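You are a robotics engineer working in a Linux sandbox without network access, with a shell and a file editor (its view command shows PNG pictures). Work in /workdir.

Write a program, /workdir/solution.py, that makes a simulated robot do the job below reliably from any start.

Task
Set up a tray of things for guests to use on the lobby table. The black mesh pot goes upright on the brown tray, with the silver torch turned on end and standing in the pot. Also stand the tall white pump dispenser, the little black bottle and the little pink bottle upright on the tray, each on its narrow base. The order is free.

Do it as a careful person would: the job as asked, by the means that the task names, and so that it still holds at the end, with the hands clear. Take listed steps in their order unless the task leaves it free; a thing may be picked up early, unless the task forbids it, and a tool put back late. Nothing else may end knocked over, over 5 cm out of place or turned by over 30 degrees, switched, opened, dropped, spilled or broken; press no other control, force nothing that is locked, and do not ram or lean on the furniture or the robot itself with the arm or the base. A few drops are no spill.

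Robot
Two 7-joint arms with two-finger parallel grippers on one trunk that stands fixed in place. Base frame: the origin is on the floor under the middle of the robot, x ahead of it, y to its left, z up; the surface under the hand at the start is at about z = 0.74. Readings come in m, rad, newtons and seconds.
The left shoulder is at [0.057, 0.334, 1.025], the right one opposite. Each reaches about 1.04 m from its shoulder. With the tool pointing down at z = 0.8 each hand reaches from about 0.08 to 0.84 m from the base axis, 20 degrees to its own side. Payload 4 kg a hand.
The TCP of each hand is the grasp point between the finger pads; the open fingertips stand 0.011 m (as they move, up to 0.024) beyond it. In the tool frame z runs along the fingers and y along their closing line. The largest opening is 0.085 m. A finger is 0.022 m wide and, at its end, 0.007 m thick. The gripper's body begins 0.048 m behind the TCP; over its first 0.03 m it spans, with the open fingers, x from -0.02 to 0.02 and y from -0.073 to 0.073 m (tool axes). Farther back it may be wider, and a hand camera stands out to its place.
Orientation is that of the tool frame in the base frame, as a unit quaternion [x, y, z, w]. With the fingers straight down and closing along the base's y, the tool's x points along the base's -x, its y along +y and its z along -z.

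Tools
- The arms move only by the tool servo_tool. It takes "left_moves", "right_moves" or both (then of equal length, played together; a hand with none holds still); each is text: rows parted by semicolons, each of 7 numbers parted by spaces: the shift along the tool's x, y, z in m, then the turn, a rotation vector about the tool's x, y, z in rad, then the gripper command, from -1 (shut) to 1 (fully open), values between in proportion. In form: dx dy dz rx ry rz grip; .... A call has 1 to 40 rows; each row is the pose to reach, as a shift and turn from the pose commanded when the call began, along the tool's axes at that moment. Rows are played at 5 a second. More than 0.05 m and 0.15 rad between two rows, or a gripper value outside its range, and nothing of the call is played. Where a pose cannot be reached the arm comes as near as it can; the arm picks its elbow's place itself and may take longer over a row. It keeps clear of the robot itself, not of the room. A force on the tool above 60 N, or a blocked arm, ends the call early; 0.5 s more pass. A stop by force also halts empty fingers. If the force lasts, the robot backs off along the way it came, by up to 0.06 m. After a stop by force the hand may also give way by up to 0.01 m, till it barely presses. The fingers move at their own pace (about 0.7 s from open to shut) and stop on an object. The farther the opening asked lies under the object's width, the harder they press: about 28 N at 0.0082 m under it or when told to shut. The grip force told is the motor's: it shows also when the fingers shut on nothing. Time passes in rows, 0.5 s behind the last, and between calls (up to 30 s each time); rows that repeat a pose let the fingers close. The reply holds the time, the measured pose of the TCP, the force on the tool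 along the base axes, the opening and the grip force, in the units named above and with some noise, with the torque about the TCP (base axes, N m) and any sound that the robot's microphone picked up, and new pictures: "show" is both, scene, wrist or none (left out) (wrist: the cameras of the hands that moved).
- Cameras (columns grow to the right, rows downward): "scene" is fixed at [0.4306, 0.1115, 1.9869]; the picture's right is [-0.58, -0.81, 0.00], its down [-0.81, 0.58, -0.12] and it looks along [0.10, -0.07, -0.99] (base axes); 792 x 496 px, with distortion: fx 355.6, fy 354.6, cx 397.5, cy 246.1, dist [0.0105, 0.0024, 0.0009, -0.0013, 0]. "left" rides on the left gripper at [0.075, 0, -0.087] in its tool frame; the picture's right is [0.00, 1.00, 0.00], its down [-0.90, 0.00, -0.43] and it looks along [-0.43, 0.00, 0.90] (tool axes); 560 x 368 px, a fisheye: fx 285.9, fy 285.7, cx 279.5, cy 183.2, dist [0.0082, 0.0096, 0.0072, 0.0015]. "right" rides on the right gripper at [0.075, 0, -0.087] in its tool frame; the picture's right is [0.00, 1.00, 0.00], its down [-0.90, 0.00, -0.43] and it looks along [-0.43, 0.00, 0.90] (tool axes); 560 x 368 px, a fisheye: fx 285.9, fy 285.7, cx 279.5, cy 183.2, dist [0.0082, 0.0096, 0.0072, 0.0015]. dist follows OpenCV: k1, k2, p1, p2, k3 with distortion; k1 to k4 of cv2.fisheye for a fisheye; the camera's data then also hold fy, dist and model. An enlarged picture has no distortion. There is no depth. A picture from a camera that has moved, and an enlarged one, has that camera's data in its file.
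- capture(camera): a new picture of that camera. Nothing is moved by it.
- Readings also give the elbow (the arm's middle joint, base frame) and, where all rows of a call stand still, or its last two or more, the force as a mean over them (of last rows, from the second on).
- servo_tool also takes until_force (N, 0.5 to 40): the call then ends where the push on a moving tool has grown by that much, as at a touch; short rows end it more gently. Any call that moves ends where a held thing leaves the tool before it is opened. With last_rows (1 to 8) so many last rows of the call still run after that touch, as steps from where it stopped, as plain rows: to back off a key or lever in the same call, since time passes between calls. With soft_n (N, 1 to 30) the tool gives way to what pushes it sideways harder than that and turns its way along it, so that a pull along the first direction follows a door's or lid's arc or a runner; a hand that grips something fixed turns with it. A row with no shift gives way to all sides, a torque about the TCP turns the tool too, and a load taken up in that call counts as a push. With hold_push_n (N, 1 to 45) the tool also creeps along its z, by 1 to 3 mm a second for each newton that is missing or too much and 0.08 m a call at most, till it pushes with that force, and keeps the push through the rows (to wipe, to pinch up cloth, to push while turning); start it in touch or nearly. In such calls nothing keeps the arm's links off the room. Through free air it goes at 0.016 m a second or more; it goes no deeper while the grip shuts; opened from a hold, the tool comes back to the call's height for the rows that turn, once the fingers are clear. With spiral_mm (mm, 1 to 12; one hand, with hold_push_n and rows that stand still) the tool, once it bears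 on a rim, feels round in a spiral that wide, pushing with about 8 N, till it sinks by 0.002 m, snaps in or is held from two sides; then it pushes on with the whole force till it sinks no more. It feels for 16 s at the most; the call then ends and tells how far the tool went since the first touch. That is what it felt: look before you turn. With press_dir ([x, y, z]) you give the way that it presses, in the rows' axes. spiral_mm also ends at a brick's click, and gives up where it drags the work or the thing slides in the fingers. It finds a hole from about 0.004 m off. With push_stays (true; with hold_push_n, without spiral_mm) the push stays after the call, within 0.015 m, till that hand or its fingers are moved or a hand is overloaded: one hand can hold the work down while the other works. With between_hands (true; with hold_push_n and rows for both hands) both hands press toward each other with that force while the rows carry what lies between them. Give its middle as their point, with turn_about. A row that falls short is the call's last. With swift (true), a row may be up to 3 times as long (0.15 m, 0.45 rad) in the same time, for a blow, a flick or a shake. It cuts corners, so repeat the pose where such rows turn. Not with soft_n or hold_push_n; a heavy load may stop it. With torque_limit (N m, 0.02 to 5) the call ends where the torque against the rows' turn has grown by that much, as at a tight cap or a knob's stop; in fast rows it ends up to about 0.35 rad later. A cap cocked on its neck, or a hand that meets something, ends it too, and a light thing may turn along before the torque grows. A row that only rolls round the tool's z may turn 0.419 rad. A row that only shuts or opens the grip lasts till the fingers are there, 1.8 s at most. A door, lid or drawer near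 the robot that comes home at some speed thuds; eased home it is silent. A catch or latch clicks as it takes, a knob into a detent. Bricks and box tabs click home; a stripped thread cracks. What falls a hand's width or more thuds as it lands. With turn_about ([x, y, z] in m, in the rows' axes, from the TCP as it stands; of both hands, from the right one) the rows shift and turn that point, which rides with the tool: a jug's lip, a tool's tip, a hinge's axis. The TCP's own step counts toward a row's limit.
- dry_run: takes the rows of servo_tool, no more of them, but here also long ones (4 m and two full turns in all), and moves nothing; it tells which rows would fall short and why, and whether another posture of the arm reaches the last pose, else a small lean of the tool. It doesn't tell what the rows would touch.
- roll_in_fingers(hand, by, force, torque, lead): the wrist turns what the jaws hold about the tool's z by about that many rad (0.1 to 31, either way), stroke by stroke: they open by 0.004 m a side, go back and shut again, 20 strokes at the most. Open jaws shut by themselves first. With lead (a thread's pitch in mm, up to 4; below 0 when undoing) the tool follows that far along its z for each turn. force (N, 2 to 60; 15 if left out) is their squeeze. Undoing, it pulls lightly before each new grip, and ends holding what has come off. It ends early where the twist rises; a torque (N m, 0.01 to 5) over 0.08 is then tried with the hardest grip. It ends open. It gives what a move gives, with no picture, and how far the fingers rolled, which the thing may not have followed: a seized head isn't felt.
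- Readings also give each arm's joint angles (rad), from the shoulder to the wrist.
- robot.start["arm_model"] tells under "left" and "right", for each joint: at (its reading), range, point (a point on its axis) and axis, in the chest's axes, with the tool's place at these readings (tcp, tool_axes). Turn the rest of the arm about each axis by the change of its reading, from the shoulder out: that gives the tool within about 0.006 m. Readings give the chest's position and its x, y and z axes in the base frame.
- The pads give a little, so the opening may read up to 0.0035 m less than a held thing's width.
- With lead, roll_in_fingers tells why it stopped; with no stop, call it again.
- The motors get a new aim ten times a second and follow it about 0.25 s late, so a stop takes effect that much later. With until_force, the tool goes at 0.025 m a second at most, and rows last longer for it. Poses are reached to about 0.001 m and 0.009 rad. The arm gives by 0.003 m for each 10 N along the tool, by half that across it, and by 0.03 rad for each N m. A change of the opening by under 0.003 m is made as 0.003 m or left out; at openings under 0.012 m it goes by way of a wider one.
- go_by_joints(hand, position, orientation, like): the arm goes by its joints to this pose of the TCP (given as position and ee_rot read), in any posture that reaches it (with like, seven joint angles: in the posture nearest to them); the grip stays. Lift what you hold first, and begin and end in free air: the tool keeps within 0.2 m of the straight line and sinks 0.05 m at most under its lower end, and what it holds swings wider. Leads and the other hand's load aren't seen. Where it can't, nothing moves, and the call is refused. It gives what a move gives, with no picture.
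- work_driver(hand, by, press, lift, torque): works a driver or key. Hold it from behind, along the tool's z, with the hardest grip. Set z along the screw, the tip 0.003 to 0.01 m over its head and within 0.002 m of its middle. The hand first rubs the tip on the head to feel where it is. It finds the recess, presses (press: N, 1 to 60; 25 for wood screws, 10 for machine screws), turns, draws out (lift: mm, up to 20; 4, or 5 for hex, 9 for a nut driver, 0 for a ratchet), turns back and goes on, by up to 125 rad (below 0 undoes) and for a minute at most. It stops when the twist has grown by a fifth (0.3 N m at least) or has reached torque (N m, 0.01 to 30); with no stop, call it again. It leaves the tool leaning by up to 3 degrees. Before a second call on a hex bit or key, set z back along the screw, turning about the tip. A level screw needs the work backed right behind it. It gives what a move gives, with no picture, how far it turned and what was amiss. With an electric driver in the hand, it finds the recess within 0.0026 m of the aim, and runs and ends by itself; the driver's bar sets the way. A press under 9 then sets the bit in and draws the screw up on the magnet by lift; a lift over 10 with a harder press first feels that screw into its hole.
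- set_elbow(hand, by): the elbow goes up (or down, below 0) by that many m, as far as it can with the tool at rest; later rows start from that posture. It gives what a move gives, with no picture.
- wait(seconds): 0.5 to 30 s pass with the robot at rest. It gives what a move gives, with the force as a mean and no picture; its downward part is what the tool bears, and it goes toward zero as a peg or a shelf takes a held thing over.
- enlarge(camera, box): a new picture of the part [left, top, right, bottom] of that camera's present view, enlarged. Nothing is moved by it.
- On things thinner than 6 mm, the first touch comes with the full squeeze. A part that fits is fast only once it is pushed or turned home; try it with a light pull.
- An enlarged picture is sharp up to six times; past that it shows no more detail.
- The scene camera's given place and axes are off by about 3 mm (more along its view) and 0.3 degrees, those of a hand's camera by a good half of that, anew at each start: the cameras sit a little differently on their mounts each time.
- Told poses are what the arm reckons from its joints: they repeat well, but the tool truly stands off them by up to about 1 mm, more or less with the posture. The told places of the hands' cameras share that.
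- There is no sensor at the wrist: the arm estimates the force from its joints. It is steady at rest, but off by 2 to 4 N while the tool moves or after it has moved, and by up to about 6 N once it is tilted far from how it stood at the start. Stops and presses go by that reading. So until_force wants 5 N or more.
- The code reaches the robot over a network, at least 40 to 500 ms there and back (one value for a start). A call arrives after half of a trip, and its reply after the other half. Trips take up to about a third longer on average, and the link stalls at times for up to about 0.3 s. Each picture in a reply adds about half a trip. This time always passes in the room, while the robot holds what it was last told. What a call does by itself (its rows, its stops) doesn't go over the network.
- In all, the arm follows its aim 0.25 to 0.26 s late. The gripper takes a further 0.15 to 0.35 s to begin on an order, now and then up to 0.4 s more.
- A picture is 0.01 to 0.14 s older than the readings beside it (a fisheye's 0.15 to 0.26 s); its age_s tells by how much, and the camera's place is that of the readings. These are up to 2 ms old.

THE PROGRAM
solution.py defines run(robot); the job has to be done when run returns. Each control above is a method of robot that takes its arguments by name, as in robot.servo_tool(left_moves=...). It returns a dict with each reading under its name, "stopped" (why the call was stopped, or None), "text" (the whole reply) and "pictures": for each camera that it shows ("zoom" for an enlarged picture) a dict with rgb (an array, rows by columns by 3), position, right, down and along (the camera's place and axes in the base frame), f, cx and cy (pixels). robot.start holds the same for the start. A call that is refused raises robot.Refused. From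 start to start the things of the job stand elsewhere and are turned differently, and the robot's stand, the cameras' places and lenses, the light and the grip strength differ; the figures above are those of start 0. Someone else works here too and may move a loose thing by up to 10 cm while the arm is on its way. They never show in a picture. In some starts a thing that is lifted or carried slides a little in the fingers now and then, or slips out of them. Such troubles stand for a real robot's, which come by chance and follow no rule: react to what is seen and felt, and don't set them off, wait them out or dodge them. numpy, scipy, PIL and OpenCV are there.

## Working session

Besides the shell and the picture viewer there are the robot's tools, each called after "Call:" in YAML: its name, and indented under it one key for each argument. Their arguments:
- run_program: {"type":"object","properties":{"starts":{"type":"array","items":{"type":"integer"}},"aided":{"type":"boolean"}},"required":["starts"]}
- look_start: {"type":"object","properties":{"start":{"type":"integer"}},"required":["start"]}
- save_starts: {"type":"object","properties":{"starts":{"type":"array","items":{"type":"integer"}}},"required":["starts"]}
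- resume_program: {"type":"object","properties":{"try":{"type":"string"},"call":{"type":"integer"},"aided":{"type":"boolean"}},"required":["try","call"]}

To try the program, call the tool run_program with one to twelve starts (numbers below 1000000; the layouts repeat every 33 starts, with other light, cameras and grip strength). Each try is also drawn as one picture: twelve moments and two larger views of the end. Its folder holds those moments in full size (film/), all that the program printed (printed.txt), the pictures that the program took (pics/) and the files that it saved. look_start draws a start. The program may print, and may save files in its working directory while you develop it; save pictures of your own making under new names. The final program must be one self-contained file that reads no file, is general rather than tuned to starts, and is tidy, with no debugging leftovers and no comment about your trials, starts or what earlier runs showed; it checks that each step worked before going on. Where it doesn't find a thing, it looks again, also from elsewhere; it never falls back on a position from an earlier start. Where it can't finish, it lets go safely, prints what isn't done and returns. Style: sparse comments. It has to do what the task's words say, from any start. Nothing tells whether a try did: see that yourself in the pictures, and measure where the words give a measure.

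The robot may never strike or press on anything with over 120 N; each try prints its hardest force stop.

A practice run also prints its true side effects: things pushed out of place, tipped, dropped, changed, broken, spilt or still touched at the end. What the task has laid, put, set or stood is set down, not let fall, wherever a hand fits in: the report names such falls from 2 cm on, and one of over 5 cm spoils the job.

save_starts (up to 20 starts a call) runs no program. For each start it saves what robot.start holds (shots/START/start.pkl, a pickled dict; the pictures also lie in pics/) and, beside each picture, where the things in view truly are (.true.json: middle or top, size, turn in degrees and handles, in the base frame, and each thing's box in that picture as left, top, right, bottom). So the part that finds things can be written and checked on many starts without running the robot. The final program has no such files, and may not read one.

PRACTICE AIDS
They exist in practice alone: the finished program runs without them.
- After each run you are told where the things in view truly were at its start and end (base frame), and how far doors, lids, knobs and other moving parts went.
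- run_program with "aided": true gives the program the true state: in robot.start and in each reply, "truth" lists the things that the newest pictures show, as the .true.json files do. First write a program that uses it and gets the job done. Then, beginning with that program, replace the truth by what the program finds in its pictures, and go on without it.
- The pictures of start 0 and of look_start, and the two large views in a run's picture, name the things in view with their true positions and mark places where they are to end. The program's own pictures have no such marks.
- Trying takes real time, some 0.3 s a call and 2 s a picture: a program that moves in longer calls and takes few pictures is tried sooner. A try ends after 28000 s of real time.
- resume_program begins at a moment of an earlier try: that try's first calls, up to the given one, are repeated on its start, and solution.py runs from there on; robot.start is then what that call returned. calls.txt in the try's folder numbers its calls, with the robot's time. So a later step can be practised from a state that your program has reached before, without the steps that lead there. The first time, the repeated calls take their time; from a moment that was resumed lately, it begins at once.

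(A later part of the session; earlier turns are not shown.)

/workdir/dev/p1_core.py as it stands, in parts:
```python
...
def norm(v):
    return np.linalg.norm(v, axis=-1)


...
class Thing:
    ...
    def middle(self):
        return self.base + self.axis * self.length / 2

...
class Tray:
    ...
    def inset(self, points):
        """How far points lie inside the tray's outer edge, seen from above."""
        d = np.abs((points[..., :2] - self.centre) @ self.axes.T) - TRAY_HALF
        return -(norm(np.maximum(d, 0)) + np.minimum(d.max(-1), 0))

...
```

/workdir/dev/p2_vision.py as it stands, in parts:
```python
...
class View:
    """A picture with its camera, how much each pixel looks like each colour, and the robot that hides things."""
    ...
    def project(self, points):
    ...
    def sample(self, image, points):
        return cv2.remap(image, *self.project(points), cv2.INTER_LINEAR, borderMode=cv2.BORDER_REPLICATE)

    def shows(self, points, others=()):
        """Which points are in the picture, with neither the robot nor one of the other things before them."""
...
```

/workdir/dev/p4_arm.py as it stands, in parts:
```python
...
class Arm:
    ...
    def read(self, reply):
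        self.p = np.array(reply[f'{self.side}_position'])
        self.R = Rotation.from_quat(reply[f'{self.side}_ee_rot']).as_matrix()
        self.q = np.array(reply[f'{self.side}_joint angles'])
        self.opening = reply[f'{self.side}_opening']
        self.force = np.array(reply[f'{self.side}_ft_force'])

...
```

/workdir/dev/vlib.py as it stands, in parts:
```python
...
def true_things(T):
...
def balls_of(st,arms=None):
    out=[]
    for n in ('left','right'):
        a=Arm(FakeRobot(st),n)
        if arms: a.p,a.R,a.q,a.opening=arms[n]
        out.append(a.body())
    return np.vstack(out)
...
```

Call:
run_program:
  starts: [13,14,15,16,17,18,19,20,21,22,23,24]
  aided: true

```text
start 13: the program ran to its end; ended at 10 s after 6 calls; force stops 0; side effects: none; picture: runs/010_start13/film.png
truly, at the start (base frame, m): pen pot middle [0.469, 0.343, 0.789], turned 14.0 degrees; guest room tray middle [0.559, 0.073, 0.75], turned 81.0 degrees; torch middle [0.293, 0.134, 0.762], turned -10.0 degrees; hand gel pump bottle middle [0.838, 0.233, 0.825], turned -124.0 degrees; shoe spray bottle middle [0.469, -0.155, 0.787], turned -31.0 degrees; lotion bottle middle [0.285, -0.188, 0.787], turned 24.0 degrees; hand gel pump middle [0.83, 0.238, 0.934], slid to -0.0 (shut 0.0, open 0.014); desk bell middle [0.73, -0.21, 0.771], turned -90.0 degrees
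truly, at the end (base frame, m): pen pot middle [0.469, 0.343, 0.789], turned 14.0 degrees; guest room tray middle [0.559, 0.073, 0.75], turned 81.0 degrees; torch middle [0.293, 0.134, 0.762], turned -10.0 degrees; dryer stand middle [4.962, 1.406, 0.631], turned -90.0 degrees; hand gel pump bottle middle [0.838, 0.233, 0.825], turned -124.0 degrees; shoe spray bottle middle [0.469, -0.155, 0.787], turned -31.0 degrees; lotion bottle middle [0.285, -0.188, 0.787], turned 24.0 degrees
truly, parts that move: hand gel pump slides from 0 (shut) to 14 (open) mm: -0 at the start, -0 to -0 on the way, -0 at the end

start 14: the program ran to its end; ended at 15 s after 6 calls; force stops 0; side effects: none; picture: runs/010_start14/film.png
truly, at the start (base frame, m): pen pot middle [0.675, 0.35, 0.789], turned 50.0 degrees; guest room tray middle [0.584, 0.127, 0.75], turned 92.0 degrees; torch middle [0.323, 0.133, 0.762], turned -114.0 degrees; hand gel pump bottle middle [0.786, 0.197, 0.825], turned -38.0 degrees; shoe spray bottle middle [0.394, 0.007, 0.787], turned 118.0 degrees; lotion bottle middle [0.469, -0.073, 0.787], turned -113.0 degrees
truly, at the end (base frame, m): pen pot middle [0.675, 0.35, 0.789], turned 50.0 degrees; guest room tray middle [0.584, 0.127, 0.75], turned 92.0 degrees; torch middle [0.323, 0.133, 0.762], turned -114.0 degrees; dryer stand middle [4.962, 1.406, 0.631], turned -90.0 degrees; hand gel pump bottle middle [0.786, 0.197, 0.825], turned -38.0 degrees; shoe spray bottle middle [0.394, 0.007, 0.787], turned 118.0 degrees; lotion bottle middle [0.469, -0.073, 0.787], turned -113.0 degrees

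start 15: the program ran to its end; ended at 11 s after 5 calls; force stops 0; side effects: none; picture: runs/010_start15/film.png
truly, at the start (base frame, m): pen pot middle [0.325, 0.35, 0.789], turned 140.0 degrees; guest room tray middle [0.465, 0.024, 0.75], turned 103.0 degrees; torch middle [0.28, 0.034, 0.762], turned 89.0 degrees; hand gel pump bottle middle [0.698, -0.04, 0.825], turned 99.0 degrees; shoe spray bottle middle [0.588, -0.213, 0.787], turned -120.0 degrees; lotion bottle middle [0.334, -0.211, 0.787], turned 31.0 degrees; hand gel pump middle [0.707, -0.039, 0.934], slid to -0.0 (shut 0.0, open 0.014)
truly, at the end (base frame, m): pen pot middle [0.325, 0.35, 0.789], turned 140.0 degrees; guest room tray middle [0.465, 0.024, 0.75], turned 103.0 degrees; torch middle [0.28, 0.034, 0.762], turned 89.0 degrees; dryer stand middle [5.012, 1.406, 0.631], turned -90.0 degrees; hand gel pump bottle middle [0.698, -0.04, 0.825], turned 99.0 degrees; shoe spray bottle middle [0.588, -0.213, 0.787], turned -120.0 degrees; lotion bottle middle [0.334, -0.211, 0.787], turned 31.0 degrees
truly, parts that move: hand gel pump slides from 0 (shut) to 14 (open) mm: -0 at the start, -0 to -0 on the way, -0 at the end

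start 16: the program ran to its end; ended at 8 s after 5 calls; force stops 0; side effects: none; picture: runs/010_start16/film.png
truly, at the start (base frame, m): pen pot middle [0.744, 0.269, 0.789], turned 87.0 degrees; guest room tray middle [0.606, 0.017, 0.75], turned -110.0 degrees; torch middle [0.537, 0.298, 0.762], turned -140.0 degrees; hand gel pump bottle middle [0.854, -0.016, 0.825], turned 179.0 degrees; shoe spray bottle middle [0.455, -0.248, 0.787], turned 67.0 degrees; lotion bottle middle [0.385, -0.197, 0.787], turned -133.0 degrees
truly, at the end (base frame, m): pen pot middle [0.744, 0.269, 0.789], turned 87.0 degrees; guest room tray middle [0.606, 0.017, 0.75], turned -110.0 degrees; torch middle [0.537, 0.298, 0.762], turned -140.0 degrees; dryer stand middle [5.112, 1.406, 0.631], turned -90.0 degrees; hand gel pump bottle middle [0.854, -0.016, 0.825], turned 179.0 degrees; shoe spray bottle middle [0.455, -0.248, 0.787], turned 67.0 degrees; lotion bottle middle [0.385, -0.197, 0.787], turned -133.0 degrees

start 17: the program ran to its end; ended at 11 s after 5 calls; force stops 0; side effects: none; picture: runs/010_start17/film.png
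truly, at the start (base frame, m): pen pot middle [0.519, 0.25, 0.789], turned 57.0 degrees; guest room tray middle [0.535, -0.002, 0.75], turned -172.0 degrees; torch middle [0.276, 0.268, 0.762], turned 117.0 degrees; hand gel pump bottle middle [0.762, -0.107, 0.825], turned 5.0 degrees; shoe spray bottle middle [0.254, -0.289, 0.787], turned 146.0 degrees; lotion bottle middle [0.305, 0.098, 0.787], turned -79.0 degrees; hand gel pump middle [0.763, -0.116, 0.934], slid to -0.0 (shut 0.0, open 0.014)
truly, at the end (base frame, m): pen pot middle [0.519, 0.25, 0.789], turned 57.0 degrees; guest room tray middle [0.535, -0.002, 0.75], turned -172.0 degrees; torch middle [0.276, 0.268, 0.762], turned 117.0 degrees; dryer stand middle [4.962, 1.356, 0.631], turned -90.0 degrees; hand gel pump bottle middle [0.762, -0.107, 0.825], turned 5.0 degrees; shoe spray bottle middle [0.254, -0.289, 0.787], turned 146.0 degrees; lotion bottle middle [0.305, 0.098, 0.787], turned -79.0 degrees
truly, parts that move: hand gel pump slides from 0 (shut) to 14 (open) mm: -0 at the start, -0 to -0 on the way, -0 at the end

start 18: the program ran to its end; ended at 20 s after 6 calls; force stops 0; side effects: none; picture: runs/010_start18/film.png
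truly, at the start (base frame, m): pen pot middle [0.667, 0.191, 0.789], turned 23.0 degrees; guest room tray middle [0.599, -0.119, 0.75], turned -177.0 degrees; torch middle [0.258, 0.151, 0.762], turned 47.0 degrees; hand gel pump bottle middle [0.805, 0.027, 0.825], turned 161.0 degrees; shoe spray bottle middle [0.595, -0.327, 0.787], turned 129.0 degrees; lotion bottle middle [0.34, -0.146, 0.787], turned 166.0 degrees
truly, at the end (base frame, m): pen pot middle [0.667, 0.191, 0.789], turned 23.0 degrees; guest room tray middle [0.599, -0.119, 0.75], turned -177.0 degrees; torch middle [0.258, 0.151, 0.762], turned 47.0 degrees; dryer stand middle [4.962, 1.306, 0.631], turned -90.0 degrees; hand gel pump bottle middle [0.805, 0.027, 0.825], turned 161.0 degrees; shoe spray bottle middle [0.595, -0.327, 0.787], turned 129.0 degrees; lotion bottle middle [0.34, -0.146, 0.787], turned 166.0 degrees

start 19: the program ran to its end; ended at 11 s after 6 calls; force stops 0; side effects: none; picture: runs/010_start19/film.png
truly, at the start (base frame, m): pen pot middle [0.524, 0.255, 0.789], turned -157.0 degrees; guest room tray middle [0.541, 0.018, 0.75], turned -86.0 degrees; torch middle [0.336, 0.185, 0.762], turned -80.0 degrees; hand gel pump bottle middle [0.841, -0.133, 0.825], turned 175.0 degrees; shoe spray bottle middle [0.505, -0.353, 0.787], turned -75.0 degrees; lotion bottle middle [0.371, -0.359, 0.787], turned -37.0 degrees; hand gel pump middle [0.842, -0.124, 0.934], slid to -0.0 (shut 0.0, open 0.014)
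truly, at the end (base frame, m): pen pot middle [0.524, 0.255, 0.789], turned -157.0 degrees; guest room tray middle [0.541, 0.018, 0.75], turned -86.0 degrees; torch middle [0.336, 0.185, 0.762], turned -80.0 degrees; dryer stand middle [4.962, 1.308, 0.631], turned -90.0 degrees; hand gel pump bottle middle [0.841, -0.133, 0.825], turned 175.0 degrees; shoe spray bottle middle [0.505, -0.353, 0.787], turned -75.0 degrees; lotion bottle middle [0.371, -0.359, 0.787], turned -37.0 degrees
truly, parts that move: hand gel pump slides from 0 (shut) to 14 (open) mm: -0 at the start, -0 to -0 on the way, -0 at the end

start 20: the program ran to its end; ended at 9 s after 5 calls; force stops 0; side effects: none; picture: runs/010_start20/film.png
truly, at the start (base frame, m): pen pot middle [0.279, 0.278, 0.789], turned 70.0 degrees; guest room tray middle [0.441, 0.0, 0.75], turned -90.0 degrees; torch middle [0.273, 0.116, 0.762], turned 77.0 degrees; hand gel pump bottle middle [0.746, 0.009, 0.825], turned 30.0 degrees; shoe spray bottle middle [0.48, -0.236, 0.787], turned -28.0 degrees; lotion bottle middle [0.326, -0.191, 0.787], turned 155.0 degrees; hand gel pump middle [0.751, 0.001, 0.934], slid to -0.0 (shut 0.0, open 0.014); desk bell middle [0.671, -0.26, 0.771], turned -90.0 degrees
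truly, at the end (base frame, m): pen pot middle [0.279, 0.278, 0.789], turned 70.0 degrees; guest room tray middle [0.441, 0.0, 0.75], turned -90.0 degrees; torch middle [0.273, 0.116, 0.762], turned 77.0 degrees; dryer stand middle [4.962, 1.356, 0.631], turned -90.0 degrees; hand gel pump bottle middle [0.746, 0.009, 0.825], turned 30.0 degrees; shoe spray bottle middle [0.48, -0.236, 0.787], turned -28.0 degrees; lotion bottle middle [0.326, -0.191, 0.787], turned 155.0 degrees
truly, parts that move: hand gel pump slides from 0 (shut) to 14 (open) mm: -0 at the start, -0 to -0 on the way, -0 at the end

start 21: the program ran to its end; ended at 11 s after 6 calls; force stops 0; side effects: none; picture: runs/010_start21/film.png
truly, at the start (base frame, m): pen pot middle [0.405, 0.326, 0.789], turned -135.0 degrees; guest room tray middle [0.666, 0.091, 0.75], turned 19.0 degrees; torch middle [0.356, 0.114, 0.762], turned 53.0 degrees; hand gel pump bottle middle [0.818, -0.105, 0.825], turned 168.0 degrees; shoe spray bottle middle [0.536, -0.183, 0.787], turned -173.0 degrees; lotion bottle middle [0.362, -0.103, 0.787], turned 55.0 degrees; hand gel pump middle [0.82, -0.096, 0.934], slid to -0.0 (shut 0.0, open 0.014)
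truly, at the end (base frame, m): pen pot middle [0.405, 0.326, 0.789], turned -135.0 degrees; guest room tray middle [0.666, 0.091, 0.75], turned 19.0 degrees; torch middle [0.356, 0.114, 0.762], turned 53.0 degrees; dryer stand middle [4.962, 1.406, 0.631], turned -90.0 degrees; hand gel pump bottle middle [0.818, -0.105, 0.825], turned 168.0 degrees; shoe spray bottle middle [0.536, -0.183, 0.787], turned -173.0 degrees; lotion bottle middle [0.362, -0.103, 0.787], turned 55.0 degrees
truly, parts that move: hand gel pump slides from 0 (shut) to 14 (open) mm: -0 at the start, -0 to -0 on the way, -0 at the end

start 22: the program ran to its end; ended at 8 s after 5 calls; force stops 0; side effects: none; picture: runs/010_start22/film.png
truly, at the start (base frame, m): pen pot middle [0.361, 0.116, 0.789], turned -154.0 degrees; guest room tray middle [0.667, 0.059, 0.75], turned -83.0 degrees; torch middle [0.312, 0.271, 0.762], turned 46.0 degrees; hand gel pump bottle middle [0.635, -0.162, 0.825], turned -98.0 degrees; shoe spray bottle middle [0.62, -0.296, 0.787], turned -15.0 degrees; lotion bottle middle [0.292, -0.264, 0.787], turned 115.0 degrees; hand gel pump middle [0.626, -0.161, 0.934], slid to -0.0 (shut 0.0, open 0.014); desk bell middle [0.712, -0.26, 0.771], turned -90.0 degrees
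truly, at the end (base frame, m): pen pot middle [0.361, 0.116, 0.789], turned -154.0 degrees; guest room tray middle [0.667, 0.059, 0.75], turned -83.0 degrees; torch middle [0.312, 0.271, 0.762], turned 46.0 degrees; dryer stand middle [4.962, 1.356, 0.631], turned -90.0 degrees; hand gel pump bottle middle [0.635, -0.162, 0.825], turned -98.0 degrees; shoe spray bottle middle [0.62, -0.296, 0.787], turned -15.0 degrees; lotion bottle middle [0.292, -0.264, 0.787], turned 115.0 degrees; hand gel pump middle [0.626, -0.161, 0.934], slid to -0.0 (shut 0.0, open 0.014)
truly, parts that move: hand gel pump slides from 0 (shut) to 14 (open) mm: -0 at the start, -0 to -0 on the way, -0 at the end

start 23: the program ran to its end; ended at 19 s after 6 calls; force stops 0; side effects: none; picture: runs/010_start23/film.png
truly, at the start (base frame, m): pen pot middle [0.512, 0.358, 0.789], turned -169.0 degrees; guest room tray middle [0.553, 0.123, 0.75], turned 74.0 degrees; torch middle [0.306, 0.233, 0.762], turned -79.0 degrees; hand gel pump bottle middle [0.757, 0.013, 0.825], turned -148.0 degrees; shoe spray bottle middle [0.513, -0.101, 0.787], turned -132.0 degrees; lotion bottle middle [0.219, 0.126, 0.787], turned -22.0 degrees; hand gel pump middle [0.752, 0.021, 0.934], slid to -0.0 (shut 0.0, open 0.014)
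truly, at the end (base frame, m): pen pot middle [0.512, 0.358, 0.789], turned -169.0 degrees; guest room tray middle [0.553, 0.123, 0.75], turned 74.0 degrees; torch middle [0.306, 0.233, 0.762], turned -79.0 degrees; dryer stand middle [4.962, 1.406, 0.631], turned -90.0 degrees; hand gel pump bottle middle [0.757, 0.013, 0.825], turned -148.0 degrees; shoe spray bottle middle [0.513, -0.101, 0.787], turned -132.0 degrees; lotion bottle middle [0.219, 0.126, 0.787], turned -22.0 degrees
truly, parts that move: hand gel pump slides from 0 (shut) to 14 (open) mm: -0 at the start, -0 to -0 on the way, -0 at the end

start 24: the program ran to its end; ended at 19 s after 6 calls; force stops 0; side effects: none; picture: runs/010_start24/film.png
truly, at the start (base frame, m): pen pot middle [0.467, 0.358, 0.789], turned -129.0 degrees; guest room tray middle [0.452, 0.028, 0.75], turned -88.0 degrees; torch middle [0.267, 0.161, 0.762], turned -105.0 degrees; hand gel pump bottle middle [0.741, 0.165, 0.825], turned -136.0 degrees; shoe spray bottle middle [0.527, -0.26, 0.787], turned -156.0 degrees; lotion bottle middle [0.376, -0.173, 0.787], turned -114.0 degrees; hand gel pump middle [0.735, 0.171, 0.934], slid to -0.0 (shut 0.0, open 0.014)
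truly, at the end (base frame, m): pen pot middle [0.467, 0.358, 0.789], turned -129.0 degrees; guest room tray middle [0.452, 0.028, 0.75], turned -88.0 degrees; torch middle [0.267, 0.161, 0.762], turned -105.0 degrees; dryer stand middle [4.962, 1.408, 0.631], turned -90.0 degrees; hand gel pump bottle middle [0.741, 0.165, 0.825], turned -136.0 degrees; shoe spray bottle middle [0.527, -0.26, 0.787], turned -156.0 degrees; lotion bottle middle [0.376, -0.173, 0.787], turned -114.0 degrees
truly, parts that move: hand gel pump slides from 0 (shut) to 14 (open) mm: -0 at the start, -0 to -0 on the way, -0 at the end
```

```bash
cd /workdir && cat > dev/dbg5.py <<'EOF'
exec(open('/workdir/dev/vlib.py').read())
rows=[]
for r in sorted(glob.glob('runs/010_*')):
    e,st=pickle.load(open(f'{r}/survey.pkl','rb')); tray,T=true_things(e['truth']); row=[]; o=r[-2:]
    for pic in e['pics']:
        V=View(pic,balls_of(st,e['arms'])); t=T['pot']
        u,v=[float(x[0]) for x in V.project(t.middle[None])]; mm=V.focal/norm(t.middle-V.eye)
        k=max(3,int(0.009*mm)|1); ker=cv2.getStructuringElement(cv2.MORPH_ELLIPSE,(k,k))
        op=cv2.morphologyEx(pic['rgb'],cv2.MORPH_OPEN,ker)
        h=int(0.16*mm)
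        row+=[cv2.resize(cv2.getRectSubPix(im,(h,h),(u,v)),(120,120),interpolation=cv2.INTER_CUBIC) for im in (pic['rgb'],op)]
        P=np.array(list(product(np.linspace(.35,.8,20),np.linspace(-.28,.28,20),[.74]))); P=P[(tray.inset(P)<-.02)&V.shows(P)]
        o+=f' {np.median(V.sample(V.rgb,P[None])[0],0).round()} {1000/mm:.1f}mm/px'
    print(o); rows.append(np.hstack(row))
cv2.imwrite('/workdir/v/a.png',np.hstack([np.vstack(rows[:6]),np.vstack(rows[6:])])[...,::-1])
EOF
python3 dev/dbg5.py
```

```text
13 [184. 108.  77.] 1.7mm/px [175. 123. 102.] 1.7mm/px [195. 136. 109.] 3.3mm/px
14 [141.  87.  63.] 1.6mm/px [196. 137. 111.] 2.0mm/px [193. 136. 109.] 3.5mm/px
15 [188. 119.  89.] 1.6mm/px [205. 151. 128.] 1.6mm/px [164. 112.  86.] 3.3mm/px
16 [158. 103.  76.] 1.8mm/px [163. 111.  85.] 2.2mm/px [175. 117.  88.] 3.4mm/px
17 [169. 109.  85.] 1.9mm/px [179. 122.  99.] 1.8mm/px [182. 128. 102.] 3.1mm/px
18 [189. 124.  92.] 1.8mm/px [176. 119.  96.] 2.2mm/px [182. 123.  94.] 3.0mm/px
19 [152. 100.  74.] 2.0mm/px [187. 129. 104.] 1.8mm/px [192. 138. 109.] 3.1mm/px
20 [163. 115.  94.] 1.8mm/px [174. 127. 107.] 1.8mm/px [181. 130. 106.] 3.1mm/px
21 [156. 105.  79.] 1.9mm/px [179. 124. 102.] 1.7mm/px [179. 111.  82.] 3.3mm/px
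22 [170. 112.  87.] 1.8mm/px [183. 125.  97.] 2.0mm/px [192. 125.  96.] 2.6mm/px
23 [152. 100.  76.] 1.9mm/px [195. 123.  94.] 1.7mm/px [181. 130. 105.] 3.4mm/px
24 [172. 112.  88.] 1.8mm/px [216. 166. 145.] 1.7mm/px [183. 127. 101.] 3.4mm/px
```

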